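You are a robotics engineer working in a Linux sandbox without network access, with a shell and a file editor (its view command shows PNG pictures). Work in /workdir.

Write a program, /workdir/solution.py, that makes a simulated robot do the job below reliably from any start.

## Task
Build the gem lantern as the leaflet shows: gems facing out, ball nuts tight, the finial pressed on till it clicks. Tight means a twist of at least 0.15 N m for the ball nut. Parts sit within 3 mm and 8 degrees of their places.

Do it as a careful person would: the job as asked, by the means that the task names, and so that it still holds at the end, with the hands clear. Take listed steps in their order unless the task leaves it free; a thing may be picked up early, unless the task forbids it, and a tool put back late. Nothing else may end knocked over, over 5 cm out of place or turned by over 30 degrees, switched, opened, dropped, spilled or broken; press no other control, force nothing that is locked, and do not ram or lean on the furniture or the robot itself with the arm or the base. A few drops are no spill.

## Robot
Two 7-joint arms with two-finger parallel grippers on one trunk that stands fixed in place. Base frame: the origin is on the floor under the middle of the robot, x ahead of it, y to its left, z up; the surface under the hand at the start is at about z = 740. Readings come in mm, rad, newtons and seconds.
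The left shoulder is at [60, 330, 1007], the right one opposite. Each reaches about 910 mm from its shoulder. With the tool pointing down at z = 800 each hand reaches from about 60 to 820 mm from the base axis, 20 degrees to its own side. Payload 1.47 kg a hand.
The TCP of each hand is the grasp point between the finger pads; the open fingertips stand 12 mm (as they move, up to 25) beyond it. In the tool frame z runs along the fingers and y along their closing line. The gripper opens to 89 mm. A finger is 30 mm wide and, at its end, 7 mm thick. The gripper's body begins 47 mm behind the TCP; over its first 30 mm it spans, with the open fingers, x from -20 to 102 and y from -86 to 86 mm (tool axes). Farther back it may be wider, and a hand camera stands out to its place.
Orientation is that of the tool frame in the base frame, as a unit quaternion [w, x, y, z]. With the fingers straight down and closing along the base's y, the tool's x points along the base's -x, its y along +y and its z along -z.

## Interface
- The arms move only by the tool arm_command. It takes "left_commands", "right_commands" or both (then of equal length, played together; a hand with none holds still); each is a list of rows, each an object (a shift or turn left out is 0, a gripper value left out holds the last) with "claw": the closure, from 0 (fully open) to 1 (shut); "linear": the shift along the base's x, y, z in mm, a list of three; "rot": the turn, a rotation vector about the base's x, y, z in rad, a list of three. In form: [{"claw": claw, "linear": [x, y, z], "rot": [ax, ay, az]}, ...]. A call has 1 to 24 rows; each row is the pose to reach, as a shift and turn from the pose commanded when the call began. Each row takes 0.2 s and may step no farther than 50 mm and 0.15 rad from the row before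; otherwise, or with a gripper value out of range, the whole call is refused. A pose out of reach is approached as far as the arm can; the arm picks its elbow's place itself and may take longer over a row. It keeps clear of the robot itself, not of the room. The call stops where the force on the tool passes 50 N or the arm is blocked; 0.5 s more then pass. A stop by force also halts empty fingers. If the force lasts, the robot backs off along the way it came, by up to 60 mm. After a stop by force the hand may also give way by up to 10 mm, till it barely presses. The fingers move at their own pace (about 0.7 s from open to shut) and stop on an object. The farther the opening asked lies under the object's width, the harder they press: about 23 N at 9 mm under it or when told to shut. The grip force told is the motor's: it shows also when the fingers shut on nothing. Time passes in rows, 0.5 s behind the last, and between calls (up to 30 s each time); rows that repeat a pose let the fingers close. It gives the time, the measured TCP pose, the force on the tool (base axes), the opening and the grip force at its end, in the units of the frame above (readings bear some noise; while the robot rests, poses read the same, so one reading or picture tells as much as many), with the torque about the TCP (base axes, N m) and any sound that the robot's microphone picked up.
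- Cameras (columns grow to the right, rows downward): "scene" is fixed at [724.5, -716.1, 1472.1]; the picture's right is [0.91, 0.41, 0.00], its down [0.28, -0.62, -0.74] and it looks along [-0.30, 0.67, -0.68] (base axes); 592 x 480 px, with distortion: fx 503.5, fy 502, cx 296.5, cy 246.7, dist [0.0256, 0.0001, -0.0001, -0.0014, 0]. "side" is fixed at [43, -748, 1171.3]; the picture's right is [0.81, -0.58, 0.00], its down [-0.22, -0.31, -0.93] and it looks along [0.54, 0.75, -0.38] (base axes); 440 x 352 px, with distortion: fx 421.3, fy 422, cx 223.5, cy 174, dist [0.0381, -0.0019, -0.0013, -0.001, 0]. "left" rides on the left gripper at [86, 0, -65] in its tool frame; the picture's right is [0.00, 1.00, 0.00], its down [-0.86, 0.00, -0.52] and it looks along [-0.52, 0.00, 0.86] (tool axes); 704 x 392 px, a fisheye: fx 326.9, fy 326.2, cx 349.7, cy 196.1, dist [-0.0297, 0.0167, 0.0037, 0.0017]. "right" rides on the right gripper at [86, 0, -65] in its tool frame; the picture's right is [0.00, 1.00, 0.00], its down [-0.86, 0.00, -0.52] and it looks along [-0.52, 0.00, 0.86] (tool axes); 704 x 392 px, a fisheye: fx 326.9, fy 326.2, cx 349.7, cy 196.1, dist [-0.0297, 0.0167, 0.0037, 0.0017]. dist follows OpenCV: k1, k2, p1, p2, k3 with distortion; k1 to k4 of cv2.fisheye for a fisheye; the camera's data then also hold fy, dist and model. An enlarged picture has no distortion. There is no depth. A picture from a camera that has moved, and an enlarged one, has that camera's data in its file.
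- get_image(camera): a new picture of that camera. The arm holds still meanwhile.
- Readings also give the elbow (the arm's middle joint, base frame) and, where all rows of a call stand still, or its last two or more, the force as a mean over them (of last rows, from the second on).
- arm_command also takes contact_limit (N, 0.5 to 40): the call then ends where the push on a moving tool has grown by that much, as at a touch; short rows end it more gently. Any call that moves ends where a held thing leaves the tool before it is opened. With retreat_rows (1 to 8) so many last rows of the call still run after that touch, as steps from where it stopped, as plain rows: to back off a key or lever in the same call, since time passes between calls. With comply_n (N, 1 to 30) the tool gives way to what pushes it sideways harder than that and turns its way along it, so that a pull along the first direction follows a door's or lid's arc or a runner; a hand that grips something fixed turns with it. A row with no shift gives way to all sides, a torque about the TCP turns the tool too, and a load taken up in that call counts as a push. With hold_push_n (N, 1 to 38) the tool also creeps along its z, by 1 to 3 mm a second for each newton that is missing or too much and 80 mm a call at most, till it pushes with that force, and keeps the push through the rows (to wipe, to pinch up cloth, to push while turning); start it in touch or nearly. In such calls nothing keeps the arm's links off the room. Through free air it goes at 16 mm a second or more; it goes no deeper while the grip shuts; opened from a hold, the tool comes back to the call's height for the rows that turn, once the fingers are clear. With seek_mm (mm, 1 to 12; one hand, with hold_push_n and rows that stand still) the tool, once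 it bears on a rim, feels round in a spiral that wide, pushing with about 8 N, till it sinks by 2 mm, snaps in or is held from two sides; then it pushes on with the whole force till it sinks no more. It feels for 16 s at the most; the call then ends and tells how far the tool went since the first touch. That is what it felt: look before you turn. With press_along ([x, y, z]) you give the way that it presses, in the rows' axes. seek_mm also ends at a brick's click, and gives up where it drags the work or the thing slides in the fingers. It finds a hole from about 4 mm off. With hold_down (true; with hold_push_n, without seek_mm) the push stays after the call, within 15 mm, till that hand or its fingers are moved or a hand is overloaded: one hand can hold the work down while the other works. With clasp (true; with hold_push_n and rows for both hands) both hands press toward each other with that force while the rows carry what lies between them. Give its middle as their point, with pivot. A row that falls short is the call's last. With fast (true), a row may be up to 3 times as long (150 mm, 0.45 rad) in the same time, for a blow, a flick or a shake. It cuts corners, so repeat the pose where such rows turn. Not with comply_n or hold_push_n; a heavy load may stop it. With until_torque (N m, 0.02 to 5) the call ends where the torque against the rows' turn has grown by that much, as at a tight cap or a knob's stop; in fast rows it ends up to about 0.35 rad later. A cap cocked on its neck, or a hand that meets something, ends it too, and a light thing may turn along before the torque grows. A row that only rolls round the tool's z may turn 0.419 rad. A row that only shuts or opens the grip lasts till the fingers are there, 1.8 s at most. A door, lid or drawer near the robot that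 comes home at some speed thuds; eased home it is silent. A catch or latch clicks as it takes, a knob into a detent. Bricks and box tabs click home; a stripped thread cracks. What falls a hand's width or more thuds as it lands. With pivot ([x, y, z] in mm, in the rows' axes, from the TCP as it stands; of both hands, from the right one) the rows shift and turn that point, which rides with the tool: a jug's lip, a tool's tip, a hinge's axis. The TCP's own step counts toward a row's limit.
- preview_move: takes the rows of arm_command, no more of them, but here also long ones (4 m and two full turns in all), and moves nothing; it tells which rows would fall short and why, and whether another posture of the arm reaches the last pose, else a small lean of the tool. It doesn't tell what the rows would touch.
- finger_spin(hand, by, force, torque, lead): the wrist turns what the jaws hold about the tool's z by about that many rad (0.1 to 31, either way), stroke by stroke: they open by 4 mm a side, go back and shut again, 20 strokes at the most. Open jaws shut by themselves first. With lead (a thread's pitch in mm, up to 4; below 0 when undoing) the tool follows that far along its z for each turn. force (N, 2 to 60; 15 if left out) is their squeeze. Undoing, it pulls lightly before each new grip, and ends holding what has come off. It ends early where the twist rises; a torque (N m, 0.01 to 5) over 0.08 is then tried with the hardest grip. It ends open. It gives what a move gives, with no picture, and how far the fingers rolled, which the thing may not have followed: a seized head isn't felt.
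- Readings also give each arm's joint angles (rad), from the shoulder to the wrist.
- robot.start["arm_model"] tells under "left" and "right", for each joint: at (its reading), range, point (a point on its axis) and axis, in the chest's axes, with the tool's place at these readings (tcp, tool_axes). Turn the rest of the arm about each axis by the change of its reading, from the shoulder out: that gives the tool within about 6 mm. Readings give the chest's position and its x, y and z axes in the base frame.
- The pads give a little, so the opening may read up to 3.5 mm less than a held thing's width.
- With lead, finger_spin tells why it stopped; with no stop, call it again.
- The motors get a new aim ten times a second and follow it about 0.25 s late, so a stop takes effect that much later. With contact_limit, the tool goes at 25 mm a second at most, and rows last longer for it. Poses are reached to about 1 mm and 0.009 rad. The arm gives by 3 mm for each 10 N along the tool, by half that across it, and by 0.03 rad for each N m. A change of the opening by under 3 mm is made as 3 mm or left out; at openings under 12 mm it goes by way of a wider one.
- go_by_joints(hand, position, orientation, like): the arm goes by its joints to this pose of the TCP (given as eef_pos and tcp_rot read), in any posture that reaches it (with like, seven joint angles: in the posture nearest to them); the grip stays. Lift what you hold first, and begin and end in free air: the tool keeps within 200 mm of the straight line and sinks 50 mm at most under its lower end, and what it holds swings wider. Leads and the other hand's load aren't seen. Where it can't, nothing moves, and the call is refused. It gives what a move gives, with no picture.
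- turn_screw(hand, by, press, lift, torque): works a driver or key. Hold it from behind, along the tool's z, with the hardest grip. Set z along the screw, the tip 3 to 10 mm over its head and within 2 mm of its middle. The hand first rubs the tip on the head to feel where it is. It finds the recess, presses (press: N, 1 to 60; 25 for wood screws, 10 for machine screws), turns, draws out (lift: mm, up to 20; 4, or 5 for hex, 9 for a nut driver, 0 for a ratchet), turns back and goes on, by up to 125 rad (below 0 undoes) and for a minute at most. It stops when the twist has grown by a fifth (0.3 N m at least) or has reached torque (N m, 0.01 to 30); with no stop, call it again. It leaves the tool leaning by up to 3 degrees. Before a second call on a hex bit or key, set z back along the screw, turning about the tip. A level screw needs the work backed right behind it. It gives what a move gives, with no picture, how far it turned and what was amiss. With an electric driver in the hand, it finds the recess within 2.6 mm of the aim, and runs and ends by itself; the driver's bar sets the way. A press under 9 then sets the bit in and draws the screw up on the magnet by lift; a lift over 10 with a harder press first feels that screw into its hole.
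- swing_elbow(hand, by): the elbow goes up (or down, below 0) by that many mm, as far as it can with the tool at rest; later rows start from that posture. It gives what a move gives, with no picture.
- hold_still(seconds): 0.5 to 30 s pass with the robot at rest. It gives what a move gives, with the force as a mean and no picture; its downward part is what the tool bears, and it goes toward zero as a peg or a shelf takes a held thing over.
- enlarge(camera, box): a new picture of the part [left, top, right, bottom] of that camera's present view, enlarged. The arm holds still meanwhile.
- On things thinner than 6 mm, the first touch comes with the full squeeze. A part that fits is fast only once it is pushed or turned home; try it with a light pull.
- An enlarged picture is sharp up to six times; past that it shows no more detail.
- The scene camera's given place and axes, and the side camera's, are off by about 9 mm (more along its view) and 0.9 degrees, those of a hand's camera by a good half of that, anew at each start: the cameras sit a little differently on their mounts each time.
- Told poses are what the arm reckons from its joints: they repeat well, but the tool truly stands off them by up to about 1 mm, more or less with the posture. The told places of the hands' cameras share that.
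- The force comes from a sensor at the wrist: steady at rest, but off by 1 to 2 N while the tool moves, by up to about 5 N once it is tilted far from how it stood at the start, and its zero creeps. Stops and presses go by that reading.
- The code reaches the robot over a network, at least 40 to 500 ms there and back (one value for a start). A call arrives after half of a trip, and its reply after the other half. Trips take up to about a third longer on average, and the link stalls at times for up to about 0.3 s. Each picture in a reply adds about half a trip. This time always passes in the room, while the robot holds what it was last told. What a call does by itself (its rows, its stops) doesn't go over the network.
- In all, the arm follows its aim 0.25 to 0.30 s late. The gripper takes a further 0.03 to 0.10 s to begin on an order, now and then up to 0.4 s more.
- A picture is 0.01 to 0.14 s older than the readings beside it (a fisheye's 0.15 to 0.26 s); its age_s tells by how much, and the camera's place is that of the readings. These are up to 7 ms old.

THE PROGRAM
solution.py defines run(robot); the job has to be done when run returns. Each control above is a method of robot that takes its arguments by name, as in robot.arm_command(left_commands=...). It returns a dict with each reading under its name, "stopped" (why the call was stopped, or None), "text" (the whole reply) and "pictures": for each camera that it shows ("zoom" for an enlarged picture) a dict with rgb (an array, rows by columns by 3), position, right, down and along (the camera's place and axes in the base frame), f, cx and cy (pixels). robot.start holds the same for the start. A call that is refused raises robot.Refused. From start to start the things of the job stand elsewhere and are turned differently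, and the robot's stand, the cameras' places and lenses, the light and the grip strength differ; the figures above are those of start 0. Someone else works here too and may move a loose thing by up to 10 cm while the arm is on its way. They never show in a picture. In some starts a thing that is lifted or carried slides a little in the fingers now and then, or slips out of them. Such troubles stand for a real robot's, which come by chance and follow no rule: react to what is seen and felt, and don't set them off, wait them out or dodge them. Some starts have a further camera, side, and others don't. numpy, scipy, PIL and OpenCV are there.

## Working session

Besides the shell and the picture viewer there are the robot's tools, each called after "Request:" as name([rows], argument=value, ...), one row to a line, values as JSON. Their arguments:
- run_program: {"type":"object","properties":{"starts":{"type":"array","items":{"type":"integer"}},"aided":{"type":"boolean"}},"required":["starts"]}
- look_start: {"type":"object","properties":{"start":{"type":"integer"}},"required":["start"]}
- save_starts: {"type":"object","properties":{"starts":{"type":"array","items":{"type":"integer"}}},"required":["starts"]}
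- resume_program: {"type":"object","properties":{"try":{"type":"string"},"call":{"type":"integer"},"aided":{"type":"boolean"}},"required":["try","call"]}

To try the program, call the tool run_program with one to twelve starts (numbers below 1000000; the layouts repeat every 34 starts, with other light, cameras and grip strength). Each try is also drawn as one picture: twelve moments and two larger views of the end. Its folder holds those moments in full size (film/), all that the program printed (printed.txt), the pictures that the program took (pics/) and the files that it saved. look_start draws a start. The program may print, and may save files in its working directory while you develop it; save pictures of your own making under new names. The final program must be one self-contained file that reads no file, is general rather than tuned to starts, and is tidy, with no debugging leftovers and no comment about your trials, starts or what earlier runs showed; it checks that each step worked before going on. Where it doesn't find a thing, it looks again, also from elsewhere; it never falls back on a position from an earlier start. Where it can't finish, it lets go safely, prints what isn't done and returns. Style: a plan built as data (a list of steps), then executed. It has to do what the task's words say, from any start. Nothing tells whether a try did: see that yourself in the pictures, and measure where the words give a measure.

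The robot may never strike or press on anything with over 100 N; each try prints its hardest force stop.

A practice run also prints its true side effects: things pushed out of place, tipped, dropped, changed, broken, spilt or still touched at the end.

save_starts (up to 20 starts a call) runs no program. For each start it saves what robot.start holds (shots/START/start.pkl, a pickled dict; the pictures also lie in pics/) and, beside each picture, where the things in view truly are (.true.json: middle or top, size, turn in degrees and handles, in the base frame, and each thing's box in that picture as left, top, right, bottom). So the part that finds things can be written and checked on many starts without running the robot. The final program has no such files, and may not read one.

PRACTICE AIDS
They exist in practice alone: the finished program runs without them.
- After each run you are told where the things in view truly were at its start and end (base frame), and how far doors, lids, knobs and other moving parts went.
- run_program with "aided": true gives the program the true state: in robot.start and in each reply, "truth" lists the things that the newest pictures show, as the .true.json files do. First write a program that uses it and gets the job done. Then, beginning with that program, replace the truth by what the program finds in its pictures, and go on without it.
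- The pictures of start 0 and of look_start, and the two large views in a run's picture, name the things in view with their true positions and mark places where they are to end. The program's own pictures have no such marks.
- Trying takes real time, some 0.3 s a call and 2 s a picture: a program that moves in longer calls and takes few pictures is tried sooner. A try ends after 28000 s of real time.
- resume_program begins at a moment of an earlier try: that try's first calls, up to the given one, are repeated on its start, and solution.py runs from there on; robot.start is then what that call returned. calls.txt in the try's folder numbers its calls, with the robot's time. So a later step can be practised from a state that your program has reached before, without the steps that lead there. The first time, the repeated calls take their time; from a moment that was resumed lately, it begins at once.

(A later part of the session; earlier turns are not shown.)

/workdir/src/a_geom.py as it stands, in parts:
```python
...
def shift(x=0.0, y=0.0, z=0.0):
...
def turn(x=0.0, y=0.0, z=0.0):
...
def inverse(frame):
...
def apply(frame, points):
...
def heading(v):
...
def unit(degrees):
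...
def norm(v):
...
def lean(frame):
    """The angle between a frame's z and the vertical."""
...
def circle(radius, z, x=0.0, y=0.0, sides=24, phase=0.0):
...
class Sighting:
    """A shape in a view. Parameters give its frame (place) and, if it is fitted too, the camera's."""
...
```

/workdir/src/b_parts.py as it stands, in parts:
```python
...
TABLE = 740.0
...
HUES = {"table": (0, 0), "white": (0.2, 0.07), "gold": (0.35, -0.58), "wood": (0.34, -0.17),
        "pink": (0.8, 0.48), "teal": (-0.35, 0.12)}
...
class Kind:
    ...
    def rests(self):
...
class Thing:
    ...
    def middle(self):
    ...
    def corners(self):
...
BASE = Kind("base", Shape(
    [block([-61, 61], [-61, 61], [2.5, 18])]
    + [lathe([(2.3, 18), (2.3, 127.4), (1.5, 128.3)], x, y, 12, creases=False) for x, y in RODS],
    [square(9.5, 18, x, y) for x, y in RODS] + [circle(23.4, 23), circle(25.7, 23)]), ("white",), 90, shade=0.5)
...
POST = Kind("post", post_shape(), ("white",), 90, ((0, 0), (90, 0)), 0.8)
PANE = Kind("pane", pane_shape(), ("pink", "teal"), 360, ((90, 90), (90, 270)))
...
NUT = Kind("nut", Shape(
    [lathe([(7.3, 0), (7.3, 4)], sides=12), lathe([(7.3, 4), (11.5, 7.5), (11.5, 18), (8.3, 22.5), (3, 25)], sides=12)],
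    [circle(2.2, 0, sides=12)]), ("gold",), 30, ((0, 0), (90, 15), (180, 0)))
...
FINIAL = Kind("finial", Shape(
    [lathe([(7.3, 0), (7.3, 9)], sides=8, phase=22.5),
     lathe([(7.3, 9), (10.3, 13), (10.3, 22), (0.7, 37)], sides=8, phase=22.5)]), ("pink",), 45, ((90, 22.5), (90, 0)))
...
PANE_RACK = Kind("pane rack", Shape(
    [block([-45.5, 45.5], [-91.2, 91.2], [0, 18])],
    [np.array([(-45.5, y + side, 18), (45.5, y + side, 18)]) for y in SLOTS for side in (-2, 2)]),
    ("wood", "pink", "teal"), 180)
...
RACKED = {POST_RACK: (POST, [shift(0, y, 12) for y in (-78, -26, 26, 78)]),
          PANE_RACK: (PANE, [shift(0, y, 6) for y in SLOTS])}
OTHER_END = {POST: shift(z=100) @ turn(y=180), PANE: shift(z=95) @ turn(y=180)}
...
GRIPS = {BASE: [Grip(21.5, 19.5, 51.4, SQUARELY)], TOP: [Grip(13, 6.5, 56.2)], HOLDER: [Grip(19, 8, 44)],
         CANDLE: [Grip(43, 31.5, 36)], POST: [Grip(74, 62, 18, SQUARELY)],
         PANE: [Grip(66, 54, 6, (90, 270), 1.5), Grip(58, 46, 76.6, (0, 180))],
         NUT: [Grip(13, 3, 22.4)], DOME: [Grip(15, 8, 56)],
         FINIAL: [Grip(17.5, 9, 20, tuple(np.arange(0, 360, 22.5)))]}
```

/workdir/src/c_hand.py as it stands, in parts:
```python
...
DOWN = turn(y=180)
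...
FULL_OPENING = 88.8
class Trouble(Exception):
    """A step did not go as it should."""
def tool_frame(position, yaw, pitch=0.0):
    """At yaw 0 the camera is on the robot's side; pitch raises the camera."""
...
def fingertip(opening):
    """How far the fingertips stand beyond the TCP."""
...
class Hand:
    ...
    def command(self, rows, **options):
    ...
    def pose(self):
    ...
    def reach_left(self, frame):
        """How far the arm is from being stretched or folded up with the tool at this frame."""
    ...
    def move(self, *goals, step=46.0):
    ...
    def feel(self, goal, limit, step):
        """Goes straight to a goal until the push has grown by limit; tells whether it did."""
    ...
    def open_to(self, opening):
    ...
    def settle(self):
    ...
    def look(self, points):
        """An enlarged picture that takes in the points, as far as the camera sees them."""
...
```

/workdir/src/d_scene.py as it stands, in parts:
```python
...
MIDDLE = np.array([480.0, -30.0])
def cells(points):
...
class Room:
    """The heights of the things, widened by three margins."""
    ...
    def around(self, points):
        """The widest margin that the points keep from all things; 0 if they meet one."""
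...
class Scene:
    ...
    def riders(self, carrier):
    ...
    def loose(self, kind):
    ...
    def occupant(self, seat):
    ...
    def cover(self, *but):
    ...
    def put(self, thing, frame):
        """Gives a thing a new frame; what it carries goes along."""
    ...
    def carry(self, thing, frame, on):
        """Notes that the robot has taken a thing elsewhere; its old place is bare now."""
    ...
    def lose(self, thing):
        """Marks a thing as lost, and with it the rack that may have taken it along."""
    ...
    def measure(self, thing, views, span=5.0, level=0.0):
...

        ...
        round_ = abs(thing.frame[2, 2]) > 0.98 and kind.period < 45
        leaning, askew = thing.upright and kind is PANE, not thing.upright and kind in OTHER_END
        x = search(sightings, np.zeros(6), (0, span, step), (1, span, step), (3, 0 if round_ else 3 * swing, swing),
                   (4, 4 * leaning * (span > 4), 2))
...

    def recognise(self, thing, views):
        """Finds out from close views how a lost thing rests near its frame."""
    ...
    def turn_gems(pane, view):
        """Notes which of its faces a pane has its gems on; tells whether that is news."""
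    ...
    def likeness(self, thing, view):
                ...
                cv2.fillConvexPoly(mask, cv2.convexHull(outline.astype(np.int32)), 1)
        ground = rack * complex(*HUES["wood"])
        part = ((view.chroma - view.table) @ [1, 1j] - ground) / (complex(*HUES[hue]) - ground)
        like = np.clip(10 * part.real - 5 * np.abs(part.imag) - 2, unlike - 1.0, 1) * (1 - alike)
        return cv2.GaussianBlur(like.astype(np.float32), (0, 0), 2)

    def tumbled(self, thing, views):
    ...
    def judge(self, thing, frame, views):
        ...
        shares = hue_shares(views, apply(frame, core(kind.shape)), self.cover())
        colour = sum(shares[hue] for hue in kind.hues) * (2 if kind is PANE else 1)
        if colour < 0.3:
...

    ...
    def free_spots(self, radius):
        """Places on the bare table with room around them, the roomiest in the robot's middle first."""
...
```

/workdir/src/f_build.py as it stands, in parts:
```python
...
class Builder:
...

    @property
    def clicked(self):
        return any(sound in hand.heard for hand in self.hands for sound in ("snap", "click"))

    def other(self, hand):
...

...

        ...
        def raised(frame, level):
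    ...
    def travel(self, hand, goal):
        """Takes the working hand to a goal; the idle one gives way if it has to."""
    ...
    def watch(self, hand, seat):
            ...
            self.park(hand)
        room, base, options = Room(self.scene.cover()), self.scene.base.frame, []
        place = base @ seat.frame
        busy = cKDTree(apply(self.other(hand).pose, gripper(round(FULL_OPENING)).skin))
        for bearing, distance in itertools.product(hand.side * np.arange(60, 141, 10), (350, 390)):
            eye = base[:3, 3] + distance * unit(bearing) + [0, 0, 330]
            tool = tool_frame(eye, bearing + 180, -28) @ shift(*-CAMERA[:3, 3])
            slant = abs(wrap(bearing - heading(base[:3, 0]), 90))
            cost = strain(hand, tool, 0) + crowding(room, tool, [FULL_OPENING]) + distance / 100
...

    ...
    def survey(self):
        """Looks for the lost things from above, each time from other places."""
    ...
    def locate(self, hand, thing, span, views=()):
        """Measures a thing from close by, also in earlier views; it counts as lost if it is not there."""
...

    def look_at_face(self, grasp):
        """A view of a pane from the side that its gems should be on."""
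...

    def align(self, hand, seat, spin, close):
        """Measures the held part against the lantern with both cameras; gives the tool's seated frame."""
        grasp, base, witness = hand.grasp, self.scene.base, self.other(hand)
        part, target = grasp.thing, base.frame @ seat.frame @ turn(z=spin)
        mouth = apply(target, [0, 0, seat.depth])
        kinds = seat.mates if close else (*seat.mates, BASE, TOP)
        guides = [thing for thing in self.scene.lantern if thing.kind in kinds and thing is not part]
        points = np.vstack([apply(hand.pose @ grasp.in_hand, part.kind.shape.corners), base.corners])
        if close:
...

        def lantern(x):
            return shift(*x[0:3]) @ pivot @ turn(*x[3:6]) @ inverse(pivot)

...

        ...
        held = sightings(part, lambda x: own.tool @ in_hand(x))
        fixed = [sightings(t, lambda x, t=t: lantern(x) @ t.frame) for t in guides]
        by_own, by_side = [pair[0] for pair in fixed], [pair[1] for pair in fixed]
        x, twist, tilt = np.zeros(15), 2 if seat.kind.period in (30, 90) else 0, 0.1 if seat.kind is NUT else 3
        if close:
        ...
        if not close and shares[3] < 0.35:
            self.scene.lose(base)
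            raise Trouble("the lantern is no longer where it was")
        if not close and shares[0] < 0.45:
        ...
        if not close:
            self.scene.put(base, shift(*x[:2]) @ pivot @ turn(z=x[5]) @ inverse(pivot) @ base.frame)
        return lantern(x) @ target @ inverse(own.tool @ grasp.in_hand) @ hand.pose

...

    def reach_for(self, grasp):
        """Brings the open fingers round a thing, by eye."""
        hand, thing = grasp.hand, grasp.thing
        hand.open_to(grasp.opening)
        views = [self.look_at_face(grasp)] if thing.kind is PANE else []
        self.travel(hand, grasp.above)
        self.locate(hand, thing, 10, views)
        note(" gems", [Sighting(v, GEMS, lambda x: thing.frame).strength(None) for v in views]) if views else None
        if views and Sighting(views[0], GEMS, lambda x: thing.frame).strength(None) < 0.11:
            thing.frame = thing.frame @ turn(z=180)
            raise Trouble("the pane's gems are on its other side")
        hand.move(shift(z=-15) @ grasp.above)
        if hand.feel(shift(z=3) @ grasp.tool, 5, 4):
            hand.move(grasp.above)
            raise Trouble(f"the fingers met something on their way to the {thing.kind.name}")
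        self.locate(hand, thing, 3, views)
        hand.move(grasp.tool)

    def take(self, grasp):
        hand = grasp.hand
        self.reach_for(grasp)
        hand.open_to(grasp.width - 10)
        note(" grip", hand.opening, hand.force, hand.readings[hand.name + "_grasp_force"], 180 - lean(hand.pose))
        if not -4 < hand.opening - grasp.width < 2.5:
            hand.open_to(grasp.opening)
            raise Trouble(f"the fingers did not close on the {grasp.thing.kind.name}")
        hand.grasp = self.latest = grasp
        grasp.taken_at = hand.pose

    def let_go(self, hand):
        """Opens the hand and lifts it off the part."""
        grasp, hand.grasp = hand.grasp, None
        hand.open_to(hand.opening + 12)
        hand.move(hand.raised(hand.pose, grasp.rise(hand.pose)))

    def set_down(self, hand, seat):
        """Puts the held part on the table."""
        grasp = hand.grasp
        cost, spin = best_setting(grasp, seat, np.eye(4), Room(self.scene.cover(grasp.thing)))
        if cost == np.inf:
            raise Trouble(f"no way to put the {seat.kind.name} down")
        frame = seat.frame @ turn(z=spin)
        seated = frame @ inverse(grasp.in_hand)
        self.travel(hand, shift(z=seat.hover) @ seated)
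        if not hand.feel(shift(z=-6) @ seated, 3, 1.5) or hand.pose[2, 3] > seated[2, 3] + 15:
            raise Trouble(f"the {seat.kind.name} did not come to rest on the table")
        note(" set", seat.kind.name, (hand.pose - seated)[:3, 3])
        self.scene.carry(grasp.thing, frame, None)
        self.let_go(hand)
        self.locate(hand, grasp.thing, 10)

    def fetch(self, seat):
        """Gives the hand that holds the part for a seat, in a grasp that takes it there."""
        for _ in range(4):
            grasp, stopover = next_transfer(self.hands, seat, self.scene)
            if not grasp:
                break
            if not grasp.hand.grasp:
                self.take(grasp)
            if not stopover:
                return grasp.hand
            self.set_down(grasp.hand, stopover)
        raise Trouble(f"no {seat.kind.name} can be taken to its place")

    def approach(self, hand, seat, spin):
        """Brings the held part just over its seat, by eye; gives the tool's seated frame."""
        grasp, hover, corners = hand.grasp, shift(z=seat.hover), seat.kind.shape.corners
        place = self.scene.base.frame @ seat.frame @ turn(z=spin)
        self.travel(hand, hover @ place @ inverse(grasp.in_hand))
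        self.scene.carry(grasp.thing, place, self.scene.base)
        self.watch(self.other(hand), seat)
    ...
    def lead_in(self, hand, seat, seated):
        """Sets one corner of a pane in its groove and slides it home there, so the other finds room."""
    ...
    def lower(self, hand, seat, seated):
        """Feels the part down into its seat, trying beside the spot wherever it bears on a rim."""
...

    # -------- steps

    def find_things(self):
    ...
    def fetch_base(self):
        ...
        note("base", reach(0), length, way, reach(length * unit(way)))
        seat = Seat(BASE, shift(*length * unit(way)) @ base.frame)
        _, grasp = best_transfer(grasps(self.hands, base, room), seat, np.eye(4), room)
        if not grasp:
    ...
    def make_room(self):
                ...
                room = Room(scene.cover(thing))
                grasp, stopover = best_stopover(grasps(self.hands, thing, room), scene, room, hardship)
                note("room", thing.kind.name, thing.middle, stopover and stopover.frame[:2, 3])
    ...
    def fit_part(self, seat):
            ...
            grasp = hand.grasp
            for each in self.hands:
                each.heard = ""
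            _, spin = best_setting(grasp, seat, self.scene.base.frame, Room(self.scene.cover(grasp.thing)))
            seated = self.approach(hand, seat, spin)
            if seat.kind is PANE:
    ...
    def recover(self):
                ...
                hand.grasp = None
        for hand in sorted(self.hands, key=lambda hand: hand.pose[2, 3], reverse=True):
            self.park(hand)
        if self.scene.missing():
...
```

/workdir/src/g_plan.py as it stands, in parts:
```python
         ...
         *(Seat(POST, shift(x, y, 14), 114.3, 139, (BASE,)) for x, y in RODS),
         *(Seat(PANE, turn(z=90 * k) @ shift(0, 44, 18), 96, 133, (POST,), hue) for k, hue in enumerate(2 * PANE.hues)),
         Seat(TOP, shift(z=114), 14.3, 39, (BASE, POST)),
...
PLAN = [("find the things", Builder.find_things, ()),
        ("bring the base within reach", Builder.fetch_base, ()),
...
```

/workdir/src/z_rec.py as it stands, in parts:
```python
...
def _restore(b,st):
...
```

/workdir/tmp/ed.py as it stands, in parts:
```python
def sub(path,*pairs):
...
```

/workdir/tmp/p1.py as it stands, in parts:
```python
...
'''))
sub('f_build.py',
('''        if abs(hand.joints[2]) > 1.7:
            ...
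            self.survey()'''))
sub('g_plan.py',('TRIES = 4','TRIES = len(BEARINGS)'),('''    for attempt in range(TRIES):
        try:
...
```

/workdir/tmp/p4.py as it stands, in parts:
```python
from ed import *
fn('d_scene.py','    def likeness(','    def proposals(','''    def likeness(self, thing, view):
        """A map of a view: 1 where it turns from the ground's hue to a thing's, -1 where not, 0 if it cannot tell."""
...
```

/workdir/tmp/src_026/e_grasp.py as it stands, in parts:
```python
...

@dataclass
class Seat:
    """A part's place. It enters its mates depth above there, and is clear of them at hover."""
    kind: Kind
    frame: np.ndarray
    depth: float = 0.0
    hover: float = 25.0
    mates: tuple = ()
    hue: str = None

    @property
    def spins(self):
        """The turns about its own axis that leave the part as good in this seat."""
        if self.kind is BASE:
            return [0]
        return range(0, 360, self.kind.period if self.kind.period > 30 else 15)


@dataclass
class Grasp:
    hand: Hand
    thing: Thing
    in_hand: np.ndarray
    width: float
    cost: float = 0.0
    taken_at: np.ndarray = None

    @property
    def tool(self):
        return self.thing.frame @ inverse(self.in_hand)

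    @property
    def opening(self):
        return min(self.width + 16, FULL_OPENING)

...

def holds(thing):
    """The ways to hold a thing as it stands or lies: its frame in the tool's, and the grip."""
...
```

View /workdir/tmp/m.jpg

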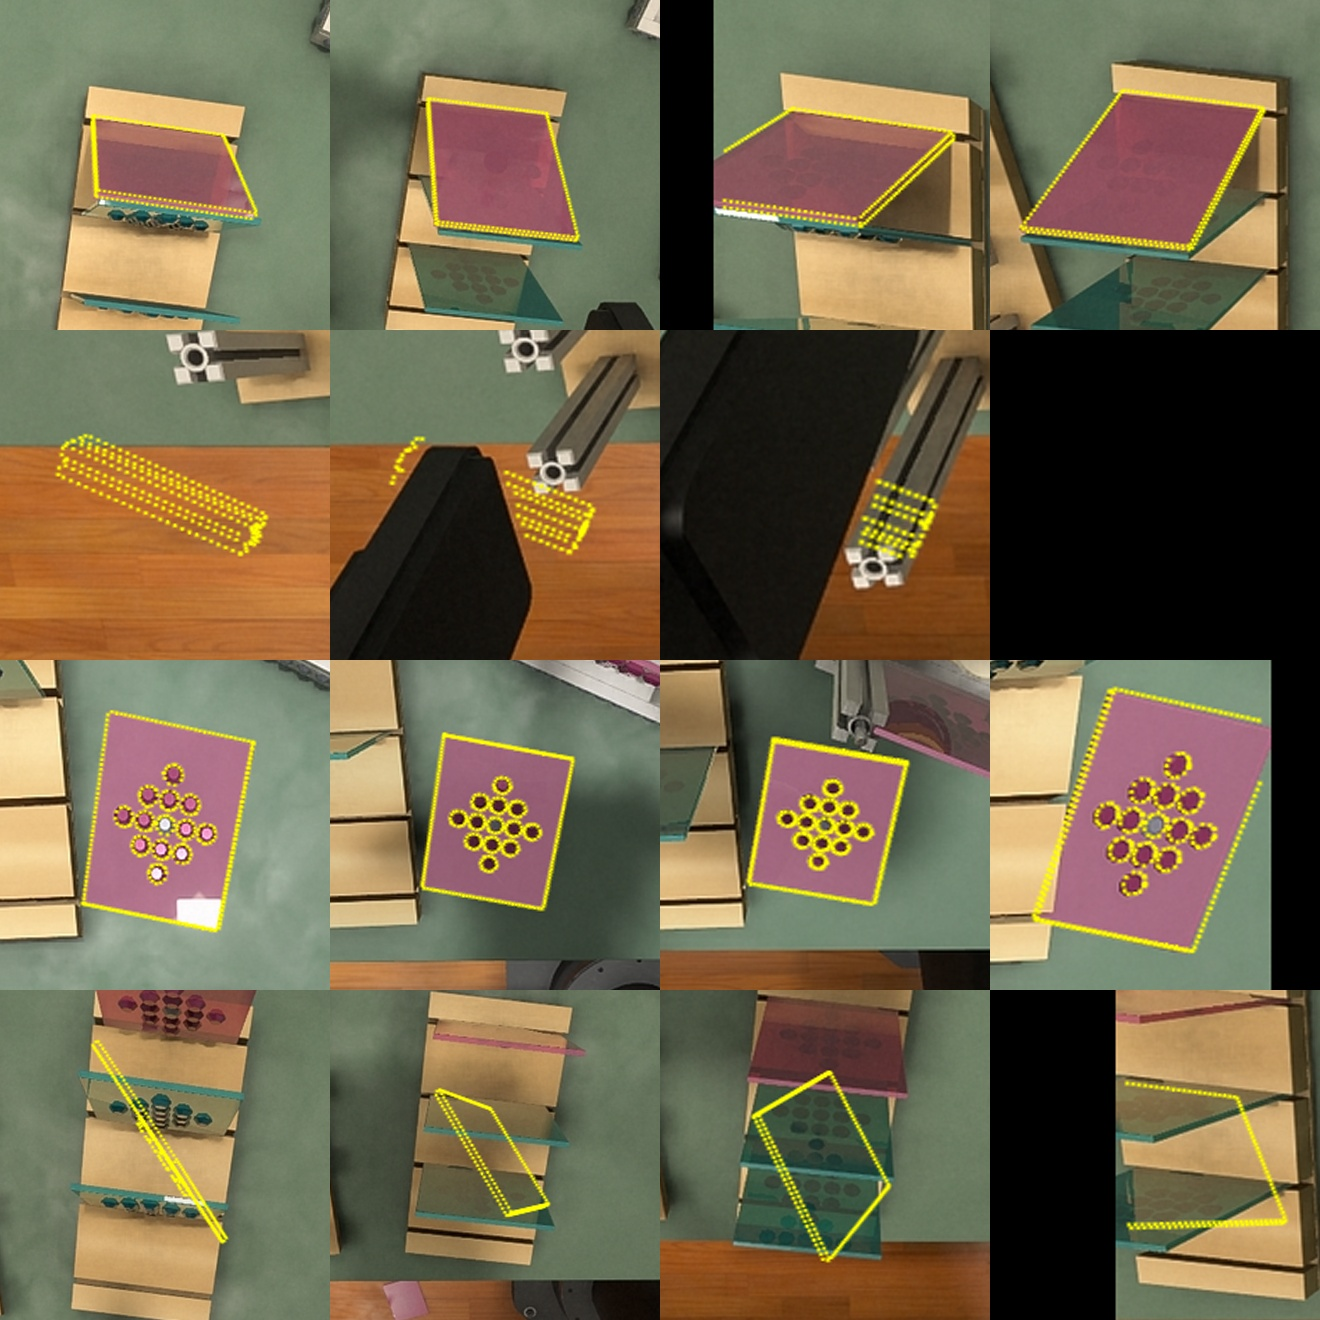

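```bash
cd /workdir/tmp && cat > p5.py <<'E'
from ed import *
sub('d_scene.py',
('''        ground = rack * complex(*HUES["wood"])
        part = ((view.chroma - view.table) @ [1, 1j] - ground) / (complex(*HUES[hue]) - ground)
        like = np.clip(10 * part.real - 5 * np.abs(part.imag) - 2, unlike - 1.0, 1) * (1 - alike)
        return cv2.GaussianBlur(like.astype(np.float32), (0, 0), 2)
''','''        ground, own = rack * complex(*HUES["wood"]), complex(*HUES[hue])
        change = ((view.chroma - view.table) @ [1, 1j] - ground) * np.exp(-1j * np.angle(own - ground))
        excess = np.minimum(change.real, 2.5 * abs(own) - change.real) - abs(change.imag) / 2 - 0.3 * abs(own) ** 2 - 0.04
        return cv2.GaussianBlur((np.clip(30 * excess, unlike - 1.0, 1) * (1 - alike)).astype(np.float32), (0, 0), 2)
'''),
('colour = sum(shares[hue] for hue in kind.hues) * (2 if kind is PANE else 1)','colour = 1 if kind is PANE else sum(shares[hue] for hue in kind.hues)'),
('not thing.upright and kind in OTHER_END\n','not thing.upright and kind in OTHER_END and len(views) > 1\n'))
fn('e_grasp.py','@dataclass\nclass Seat:','    @property\n    def opening','''@dataclass
class Seat:
    """A part's place on a host or the table. It enters its mates depth above there, and is clear at hover."""
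    kind: Kind
    frame: np.ndarray
    depth: float = 0.0
    hover: float = 25.0
    mates: tuple = ()
    hue: str = None
    host: Kind = BASE

    @property
    def spins(self):
        """The turns about its own axis that leave the part as good in this seat."""
        if self.kind is BASE:
            return [0]
        return range(0, 360, self.kind.period if self.kind.period > 30 else 15)


@dataclass
class Grasp:
    hand: Hand
    thing: Thing
    in_hand: np.ndarray
    width: float
    other_end: bool = False         # a part with like ends is to stand on what was its head
    cost: float = 0.0
    taken_at: np.ndarray = None

    @property
    def tool(self):
        return self.thing.frame @ (OTHER_END[self.thing.kind] if self.other_end else np.eye(4)) @ inverse(self.in_hand)

''')
fn('e_grasp.py','def holds(thing):',None,'''def holds(kind, frame):
    """The ways to hold a part as it stands or lies: its frame in the tool's, and the grip."""
    upright, lowest = lean(frame) < 10, apply(frame, kind.shape.corners)[:, 2].min()
    for grip in GRIPS[kind]:
        point = apply(frame, [0, grip.off_middle, grip.height])
        room_below = grip.height - grip.floor if upright else np.clip(point[2] - lowest - 1.2, 0.8, 12)
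        for way, pitch, off_centre in itertools.product(grip.ways, PITCHES, (12.5,) if upright else (12.5, 6)):
            closing = frame[:3, :3] @ unit(way)
            if abs(closing[2]) < (0.35 if grip.width > 70 else 0.12):
                level = turn(z=heading(closing) - 90) @ turn(x=np.degrees(np.arcsin(closing[2])))
                sine, cosine = np.sin(np.radians(pitch)), np.cos(np.radians(pitch))
                depth = (room_below - abs(sine) * (15.25 - abs(off_centre * sine))) / cosine
                tool = shift(*point) @ level @ turn(y=pitch) @ DOWN @ shift(off_centre * sine, 0, depth - fingertip(grip.width))
                if depth > 1.5 or kind is PANE:
                    yield inverse(tool) @ frame, grip


def grasps(hands, thing, room):
    """The grasps that the arms can take, best first."""
    found, kind = [], thing.kind
    ends = [thing.frame] + ([thing.frame @ OTHER_END[kind]] if kind in OTHER_END and lean(thing.frame) > 60 else [])
    for other_end, frame in enumerate(ends):
        for (in_hand, grip), hand in itertools.product(holds(kind, frame), hands):
            grasp = Grasp(hand, thing, in_hand, grip.width, bool(other_end))
            grasp.cost = strain(hand, grasp.tool, grasp.rise(grasp.tool))
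            if grasp.cost < np.inf:
                grasp.cost += crowding(room, grasp.tool, (grip.width, grasp.opening))
            if grasp.cost < np.inf:
                found.append(grasp)
    return sorted(found, key=lambda grasp: grasp.cost)


def best_setting(grasp, seat, scene, room):
    """The cost of the best way to set a part in a seat with this grasp, and its turn there."""
    hand, best, winding = grasp.hand, (np.inf, 0), grasp.hand.winding(grasp.tool)
    for spin in seat.spins:
        tool = scene.place(seat) @ turn(z=spin) @ inverse(grasp.in_hand)
        cost = strain(hand, tool, max(seat.hover, grasp.rise(tool) - 8)) if lean(tool) >= 120 else np.inf
        if cost < best[0]:
            cost += abs(hand.winding(tool) - winding) / 400
            cost += 0.6 * (1 - hand.side * tool[1, 0] + 0.3 * hand.side * tool[1, 2]) if seat.host else 0
        if cost < best[0]:
            best = min(best, (cost + crowding(room, tool, (grasp.width, grasp.width + 10)), spin))
    return best


def best_transfer(options, seat, scene, room):
    """Of these grasps, the one that takes its thing straight to a seat best, after its cost."""
    best = (np.inf, None)
    for grasp in options:
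        if grasp.cost < best[0]:
            cost = grasp.cost + best_setting(grasp, seat, scene, room)[0]
            if cost < best[0]:
                best = (cost, grasp)
    return best


def stopovers(thing, scene):
    """Seats on the bare table, in each way that a thing can rest there; for a pane, the rack's free slots."""
    kind = thing.kind
    if kind is PANE:
        for slot, yaw in itertools.product(RACKED[PANE_RACK][1], (0, 180)):
            seat = Seat(PANE, slot @ turn(z=yaw), 12, 40, (PANE_RACK,), host=PANE_RACK)
            if scene.host(seat).known and scene.occupant(seat) in (None, thing):
                yield seat
        return
    for spot in itertools.islice(scene.free_spots(norm(kind.shape.corners[:, :2]).max() + 5), 4):
        for rest in kind.rests[-1:] if kind is FINIAL else kind.rests[:1 if thing.upright else 2]:
            for yaw in (0, 90, 180, 270) if lean(rest) else (0,):
                yield Seat(kind, shift(*spot, TABLE + 2) @ turn(z=yaw) @ rest, host=None)


def best_stopover(options, scene, room, onward, limit=np.inf):
    """The best of these grasps to take their thing to a stopover, and the stopover, after the cost.

    onward gives the cost of going on with the thing as it stands there. Together they stay under limit.
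    """
    best = (limit, None, None)
    for stopover in stopovers(options[0].thing, scene) if options else ():
        cost, grasp = best_transfer(options, stopover, scene, room)
        if cost < best[0]:
            cost += onward(Thing(stopover.kind, scene.place(stopover), hue=grasp.thing.hue))
        if cost < best[0]:
            best = (cost, grasp, stopover)
    return best


def next_transfer(hands, seat, scene):
    """The grasp to go on with to fill a seat, and the stopover if the part cannot go there directly.

    A fallen part is first stood up again, in two turns if need be, also if it is only in the way.
    """
    def ready(thing):
        return thing.hue == seat.hue and (thing.upright or thing.kind is FINIAL)

    def onward(thing, room):
        if ready(thing):
            return 2 + best_transfer(grasps(hands, thing, room), seat, scene, room)[0]
        return 30 + min((grasp.cost for grasp in grasps(hands, thing, room)), default=np.inf)

    held, choices = [hand.grasp for hand in hands if hand.grasp], []
    for thing in [held[0].thing] if held else [t for t in scene.loose(seat.kind) if t.hue == seat.hue or not t.upright]:
        room = Room(scene.cover(thing))
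        choices.append((held or grasps(hands, thing, room), room, ready(thing)))
    best = min(((*best_transfer(options, seat, scene, room), None) for options, room, direct in choices if direct),
               key=lambda entry: entry[0], default=(np.inf, None, None))
    if best[0] > (13 if seat.kind is FINIAL else 8):
        for options, room, _ in choices:
            found = best_stopover(options, scene, room, functools.partial(onward, room=room), best[0])
            best = found if found[1] else best
    note("plan", seat.kind.name, best[0], best[1] and (best[1].hand.name, best[1].width, round(180 - lean(best[1].tool))),
         best[2] and (scene.place(best[2])[:2, 3].round(), round(lean(best[2].frame))))
    return best[1:]
''')
sub('g_plan.py',
("*(Seat(PANE, turn(z=90 * k) @ shift(0, 44, 18), 96, 133, (POST,), hue) for k, hue in enumerate(2 * PANE.hues)),",
 "*(Seat(PANE, turn(z=side) @ shift(0, 44, 18), 96, 133, (POST,), hue)\n           for side, hue in ((0, \"pink\"), (90, \"teal\"), (270, \"teal\"), (180, \"pink\"))),"))
sub('f_build.py',
('''        room, base, options = Room(self.scene.cover()), self.scene.base.frame, []
        place = base @ seat.frame
''','''        room, place, options = Room(self.scene.cover()), self.scene.place(seat), []
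        host = self.scene.host(seat).frame
'''),
('eye = base[:3, 3] + distance','eye = host[:3, 3] + distance'),
('heading(base[:3, 0]), 90))','heading(host[:3, 0]), 90))'),
('''        """Measures the held part against the lantern with both cameras; gives the tool's seated frame."""
        grasp, base, witness = hand.grasp, self.scene.base, self.other(hand)
        part, target = grasp.thing, base.frame @ seat.frame @ turn(z=spin)
''','''        """Measures the held part against the seat's host with both cameras; gives the tool's seated frame."""
        grasp, host, witness = hand.grasp, self.scene.host(seat), self.other(hand)
        part, target = grasp.thing, self.scene.place(seat) @ turn(z=spin)
'''),
('for thing in self.scene.lantern if thing.kind in kinds','for thing in [host, *self.scene.riders(host)] if thing.kind in kinds'),
('part.kind.shape.corners), base.corners])','part.kind.shape.corners), host.corners])'),
('        def lantern(x):','        def amiss(x):'),
('lambda x, t=t: lantern(x) @ t.frame','lambda x, t=t: amiss(x) @ t.frame'),
('return lantern(x) @ target','return amiss(x) @ target'),
('x, twist, tilt = np.zeros(15), 2 if seat.kind.period in (30, 90) else 0, 0.1 if seat.kind is NUT else 3',
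 'x, tilt = np.zeros(15), 0.1 if seat.kind is NUT else 3\n        twist = 2 if seat.kind.period in (30, 90) or seat.host is PANE_RACK else 0'),
('''            self.scene.lose(base)
            raise Trouble("the lantern is no longer where it was")''','''            self.scene.lose(host)
            raise Trouble(f"the {host.kind.name} is no longer where it was")'''),
('self.scene.put(base, shift(*x[:2]) @ pivot @ turn(z=x[5]) @ inverse(pivot) @ base.frame)','self.scene.put(host, shift(*x[:2]) @ pivot @ turn(z=x[5]) @ inverse(pivot) @ host.frame)'),
('''        place = self.scene.base.frame @ seat.frame @ turn(z=spin)
''','''        place = self.scene.place(seat) @ turn(z=spin)
'''),
('self.scene.carry(grasp.thing, place, self.scene.base)','self.scene.carry(grasp.thing, place, self.scene.host(seat))'),
('''        seat = Seat(BASE, shift(*length * unit(way)) @ base.frame)
        _, grasp = best_transfer(grasps(self.hands, base, room), seat, np.eye(4), room)''',
'''        seat = Seat(BASE, shift(*length * unit(way)) @ base.frame, host=None)
        _, grasp = best_transfer(grasps(self.hands, base, room), seat, self.scene, room)'''),
('grasp, stopover = best_stopover(grasps(self.hands, thing, room), scene, room, hardship)','_, grasp, stopover = best_stopover(grasps(self.hands, thing, room), scene, room, hardship)'),
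('''            grasp = hand.grasp
            for each in self.hands:
                each.heard = ""
            _, spin = best_setting(grasp, seat, self.scene.base.frame, Room(self.scene.cover(grasp.thing)))
            seated = self.approach(hand, seat, spin)
            if seat.kind is PANE:
                self.lead_in(hand, seat, seated)
            self.lower(hand, seat, seated)
            if seat.kind in (NUT, FINIAL):
                grasp.thing.frame = shift(z=hand.pose[2, 3] - seated[2, 3]) @ grasp.thing.frame
            self.let_go(hand)
''','''            for each in self.hands:
                each.heard = ""
            self.insert(hand, seat)
'''),
('''    # -------- steps
''','''    def insert(self, hand, seat):
        """Puts the held part in a seat on a host."""
        part = hand.grasp.thing
        _, spin = best_setting(hand.grasp, seat, self.scene, Room(self.scene.cover(part)))
        seated = self.approach(hand, seat, spin)
        if seat.kind is PANE:
            self.lead_in(hand, seat, seated)
        self.lower(hand, seat, seated)
        if seat.kind in (NUT, FINIAL):
            part.frame = shift(z=hand.pose[2, 3] - seated[2, 3]) @ part.frame
        self.let_go(hand)

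    # -------- steps
'''),
('''        place = self.scene.base.frame @ seat.frame
        note(" nut z"''','''        place = self.scene.place(seat)
        note(" nut z"'''),
('''        for hand in sorted(self.hands, key=lambda hand: hand.pose[2, 3], reverse=True):
''','''        if self.attempt == 2:
            held = [hand.grasp.thing for hand in self.hands if hand.grasp]
            for thing in self.scene.things:
                if thing.kind in GRIPS and not thing.on and thing not in (self.scene.base, *held):
                    self.scene.lose(thing)
        for hand in sorted(self.hands, key=lambda hand: hand.pose[2, 3], reverse=True):
'''))
fn('f_build.py','    def look_at_face(','    def align(','''    def look_from_side(self, grasp):
        """A view of a thing from beside the way to it; of a standing pane from where its gems should be."""
        hand, thing, room = grasp.hand, grasp.thing, Room(self.scene.cover())
        ways = [thing.frame[:3, 1]] if thing.kind is PANE and thing.upright else [grasp.tool[:3, 1], -grasp.tool[:3, 1]]
        for rise, aside, way in itertools.product((25, 70, 120), (85, 65, 45), ways):
            goal = hand.raised(shift(*aside * unit(heading(way))) @ grasp.above, rise)
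            if hand.reach_left(goal) > 6 and crowding(room, goal, [hand.opening]) < 1:
                self.travel(hand, goal)
                hand.settle()
                return hand.look(thing.corners)
        raise Trouble(f"the {thing.kind.name} cannot be seen from the side")

    def examine(self, grasp):
        """Sees from close by how a thing rests."""
        hand, thing = grasp.hand, grasp.thing
        hand.open_to(FULL_OPENING)
        side = self.look_from_side(grasp)
        self.travel(hand, grasp.above)
        hand.settle()
        views = [side, hand.look(thing.corners)]
        self.scene.lose(thing)
        self.scene.recognise(thing, views)
        note("examined", thing.middle, lean(thing.frame))
        debug([Sighting(view, thing.kind.shape, lambda x: thing.frame, self.scene.cover(thing)) for view in views], None)
        if thing.lost:
            raise Trouble(f"the {thing.kind.name} is no longer where it was")

''')
fn('f_build.py','    def reach_for(','    def let_go(','''    def reach_for(self, grasp):
        """Brings the open fingers round a thing, by eye."""
        hand, thing = grasp.hand, grasp.thing
        hand.open_to(grasp.opening)
        views = [self.look_from_side(grasp)] if thing.kind is PANE or not thing.upright else []
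        self.travel(hand, grasp.above)
        self.locate(hand, thing, 10, views)
        if thing.kind is PANE and thing.upright and self.scene.turn_gems(thing, views[0]):
            raise Trouble("the pane's gems are on its other side")
        hand.move(shift(z=-15) @ grasp.above)
        if hand.feel(shift(z=3) @ grasp.tool, 5, 4):
            hand.move(grasp.above)
            thing.vague = not thing.on
            raise Trouble(f"the fingers met something on their way to the {thing.kind.name}")
        self.locate(hand, thing, 3, views)
        if thing.kind is PANE and not thing.upright:
            hand.move(shift(z=3) @ grasp.tool)
            hand.feel(shift(z=-3) @ grasp.tool, 2, 0.7)
        else:
            hand.move(grasp.tool)

    def take(self, grasp):
        hand, thing = grasp.hand, grasp.thing
        self.reach_for(grasp)
        hand.open_to(grasp.width - 10)
        note(" grip", hand.opening, hand.force, hand.readings[hand.name + "_grasp_force"], 180 - lean(hand.pose))
        if not -4 < hand.opening - grasp.width < 2.5:
            hand.open_to(grasp.opening)
            thing.vague = not thing.on
            raise Trouble(f"the fingers did not close on the {thing.kind.name}")
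        thing.frame, grasp.other_end, grasp.taken_at = grasp.tool @ grasp.in_hand, False, hand.pose
        hand.grasp = self.latest = grasp

    def drag(self, thing):
        """Slides a fallen thing toward the open table, under the shut fingertips."""
        room, clearance = Room(self.scene.cover(thing)), self.scene.clearance(thing)
        skin, spot = apply(thing.frame, thing.kind.shape.skin) + [0, 0, 6], thing.middle
        steps = [step for step in circle(55, 0) if all(room.around(skin + part * step) for part in (0.4, 0.7, 1))]
        step = max(steps or circle(55, 0), key=lambda step: min(clearance[cells(spot + step)], 80)
                   - 0.25 * norm((spot + step)[:2] - MIDDLE))
        touch = shift(*spot[:2], skin[norm((skin - spot)[:, :2]) < 15, 2].max() - 6)
        options = []
        for hand, yaw, pitch in itertools.product(self.hands, range(0, 360, 30), (0, 30, -30)):
            tool = touch @ tool_frame([0, 0, 0], yaw, pitch) @ shift(15 * np.sign(pitch), 0, -fingertip(0))
            ends = (tool, shift(*step) @ tool)
            options.append((sum(strain(hand, end, 40) + crowding(room, end, [0]) for end in ends), hand, tool))
        cost, hand, tool = min(options, key=lambda entry: entry[0])
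        note("drag", thing.kind.name, spot, step, cost, hand.name, len(steps))
        if cost == np.inf:
            raise Trouble(f"the {thing.kind.name} lies out of reach")
        hand.open_to(0)
        self.travel(hand, shift(z=30) @ tool)
        if hand.feel(shift(z=-8) @ tool, 3, 2):
            hand.command([{"linear": (step * k / 24).tolist()} for k in range(1, 25)], hold_push_n=6, press_along=[0, 0, -1])
            thing.frame = shift(*(hand.pose - tool)[:2, 3]) @ thing.frame
        self.scene.lose(thing)
        self.survey()

''')
fn('f_build.py','    def set_down(','    def approach(','''    def set_down(self, hand, seat):
        """Puts the held part on the table."""
        grasp = hand.grasp
        _, spin = best_setting(grasp, seat, self.scene, Room(self.scene.cover(grasp.thing)))
        frame = shift(z=-2) @ seat.frame @ turn(z=spin)
        seated = frame @ inverse(grasp.in_hand)
        self.travel(hand, shift(z=seat.hover) @ seated)
        if not hand.feel(shift(z=-6) @ seated, 3, 1.5) or hand.pose[2, 3] > seated[2, 3] + 15:
            raise Trouble(f"the {seat.kind.name} did not come to rest on the table")
        note(" set", seat.kind.name, (hand.pose - seated)[:3, 3])
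        self.scene.carry(grasp.thing, frame, None)
        self.let_go(hand)
        grasp.thing.vague = True

    def fetch(self, seat):
        """Gives the hand that holds the part for a seat, in a grasp that takes it there."""
        for _ in range(9):
            grasp, stopover = next_transfer(self.hands, seat, self.scene)
            fallen = [thing for thing in self.scene.loose(seat.kind) if not thing.upright]
            if not grasp:
                if not fallen or any(hand.grasp for hand in self.hands):
                    break
                self.drag(fallen[0])
            elif grasp.thing.vague:
                self.examine(grasp)
            else:
                if not grasp.hand.grasp:
                    self.take(grasp)
                if not stopover:
                    return grasp.hand
                (self.insert if stopover.host else self.set_down)(grasp.hand, stopover)
        raise Trouble(f"no {seat.kind.name} can be taken to its place")

''')
E
python3 p5.py; ../mk.sh; python3 t2.py; cat > t3.py <<'E'
from ld import *
import time
R=Run('026_start144'); st=R.log[0][2]
class Rob:
    start={**st,'pictures':{c:dict(p,rgb=np.zeros(p['rgb'],np.uint8)) for c,p in st['pictures'].items()}}
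def builder(state):
    b=S.Builder(Rob); S._restore(b,state); return b
def plan(b,k):
    t0=time.time(); g,s=S.next_transfer(b.hands,S.PLAN[k][2][0],b.scene); print('  ',S.NOTE[-1],round(time.time()-t0,1)); return g,s
def play(b,k):
    for _ in range(4):
        g,s=plan(b,k)
        if not s: return
        g.thing.frame=g.tool@g.in_hand; g.other_end=False
        _,spin=S.best_setting(g,s,b.scene,S.Room(b.scene.cover(g.thing)))
        b.scene.carry(g.thing,(b.scene.place(s) if s.host else S.shift(z=-2)@s.frame)@S.turn(z=spin),s.host and b.scene.host(s))
if __name__=='__main__':
  for name,kind,k,rest,xy,yaw in (('nut lying',S.NUT,20,1,None,40),('nut lying',S.NUT,20,1,(788,-45),130),('nut inverted',S.NUT,20,2,None,0),('post',S.POST,8,1,(480,400),10),('post',S.POST,8,1,(620,400),100),
     ('pane flat',S.PANE,12,0,(640,330),20),('pane flat',S.PANE,12,1,(480,-60),100),('candle',S.CANDLE,4,1,None,70),('holder inv',S.HOLDER,3,2,None,0),('dome',S.DOME,22,2,None,200),('finial',S.FINIAL,23,0,None,0)):
    b=builder(R.step(k)[1]); t=b.scene.loose(kind)[0]; print(name,t.middle.round())
    b.scene.carry(t,S.shift(*(xy or t.middle[:2]),740)@S.turn(z=yaw)@kind.rests[rest],None)
    if kind is S.PANE: t.hue='pink'
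    play(b,k)
E
python3 t3.py
```

```text
drop3 0.55 [511. 326. 795.] 31 3.2
    pane [0.15, 0.6, [533.0, 325.0], 3, 0.2, 0.38, [974.0, 279.0], 90, 0.3, 0.38, [977.0, 280.0], 90, 0.37, 0.3, [311.0, 462.0], 90, 0.53, 0.3, [314.0, 463.0], 90, 0.18, 0.3, [1028.0, -38.0], 90, 0.28, 0.3, [1019.0, -41.0], 90, 0.37, 0.3, [313.0, -96.0], 90, -> False None [513. 325. 795.] 31
drop0 -0.01 [417. 469. 799.] 13 2.9
    pane [0.22, 0.6, [394.0, 339.0], 4, 0.21, 0.38, [973.0, 279.0], 90, 0.31, 0.38, [975.0, 280.0], 90, 0.37, 0.3, [561.0, -388.0], 90, 0.43, 0.3, [561.0, -388.0], 90, 0.35, 0.3, [311.0, -116.0], 90, 0.45, 0.3, [312.0, -116.0], 90] -> True on [392. 338. 793.] 2
drop1 0.55 [447. 470. 808.] 4 1.6
    post [0.77, 0.6, [448.0, 469.0], 0, 0.55, 0.55, [447.0, 462.0], 4, 0.5, 0.55, [449.0, 467.0], 4] -> False on [448. 469. 802.] 0
136 0.55 [489. 193. 743.] 90 2.3
    pane [0.4, 0.6, [454.0, 288.0], 6, 0.98, 0.83, [443.0, 203.0], 90, 0.97, 0.83, [443.0, 203.0], 90] -> False None [490. 194. 743.] 90
[488.32 327.29 793.5 ]
teal 0.27 [479. 330. 798.] 10 1.7
    pane [0.8, 0.6, [485.0, 327.0], 1] -> False on [485. 327. 793.] 1
nut lying [735. -77. 752.]
   plan nut 32.36 ('right', 22.4, 15) (array([432.,  -6.]), 90) 1.3
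   plan nut 9.4 ('left', 22.4, 55) (array([516.,  10.]), 0) 5.0
   plan nut 1.17 ('left', 22.4, 0) None 0.9
nut lying [735. -77. 752.]
   plan nut 12.88 ('left', 22.4, 45) (array([432.,   6.]), 0) 4.4
   plan nut 1.17 ('left', 22.4, 0) None 1.0
nut inverted [735. -77. 752.]
   plan nut inf None None 7.8
post [396. 465. 802.]
   plan post inf None None 0.2
post [396. 465. 802.]
   plan post 12.25 ('left', 18, 35) (array([432., -66.]), 0) 2.0
   plan post 3.92 ('left', 18, 0) None 0.3
pane flat [441. 333. 794.]
   plan pane inf None None 0.2
pane flat [441. 333. 794.]
   plan pane inf None None 0.8
candle [ 756. -268.  778.]
   plan candle 32.64 ('right', 36, 0) (array([ 432., -104.]), 90) 1.4
   plan candle 9.2 ('right', 36, 35) (array([522., -18.]), 0) 5.0
   plan candle 1.12 ('left', 36, 0) None 1.3
holder inv [ 655. -106.  756.]
   plan holder 36.04 ('right', 44, 55) (array([448., -66.]), 90) 15.7
   plan holder 9.37 ('right', 44, 55) (array([530., -84.]), 0) 5.1
   plan holder 1.15 ('left', 44, 0) None 1.0
dome [ 731. -197.  762.]
   plan dome 33.57 ('right', 56, 45) (array([538., -78.]), 90) 1.5
   plan dome 9.07 ('right', 56, 55) (array([424., -54.]), 0) 5.2
   plan dome 1.03 ('left', 56, 0) None 1.2
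finial [ 429. -274.  750.]
   plan finial 7.41 ('right', 20, 35) None 0.2
```

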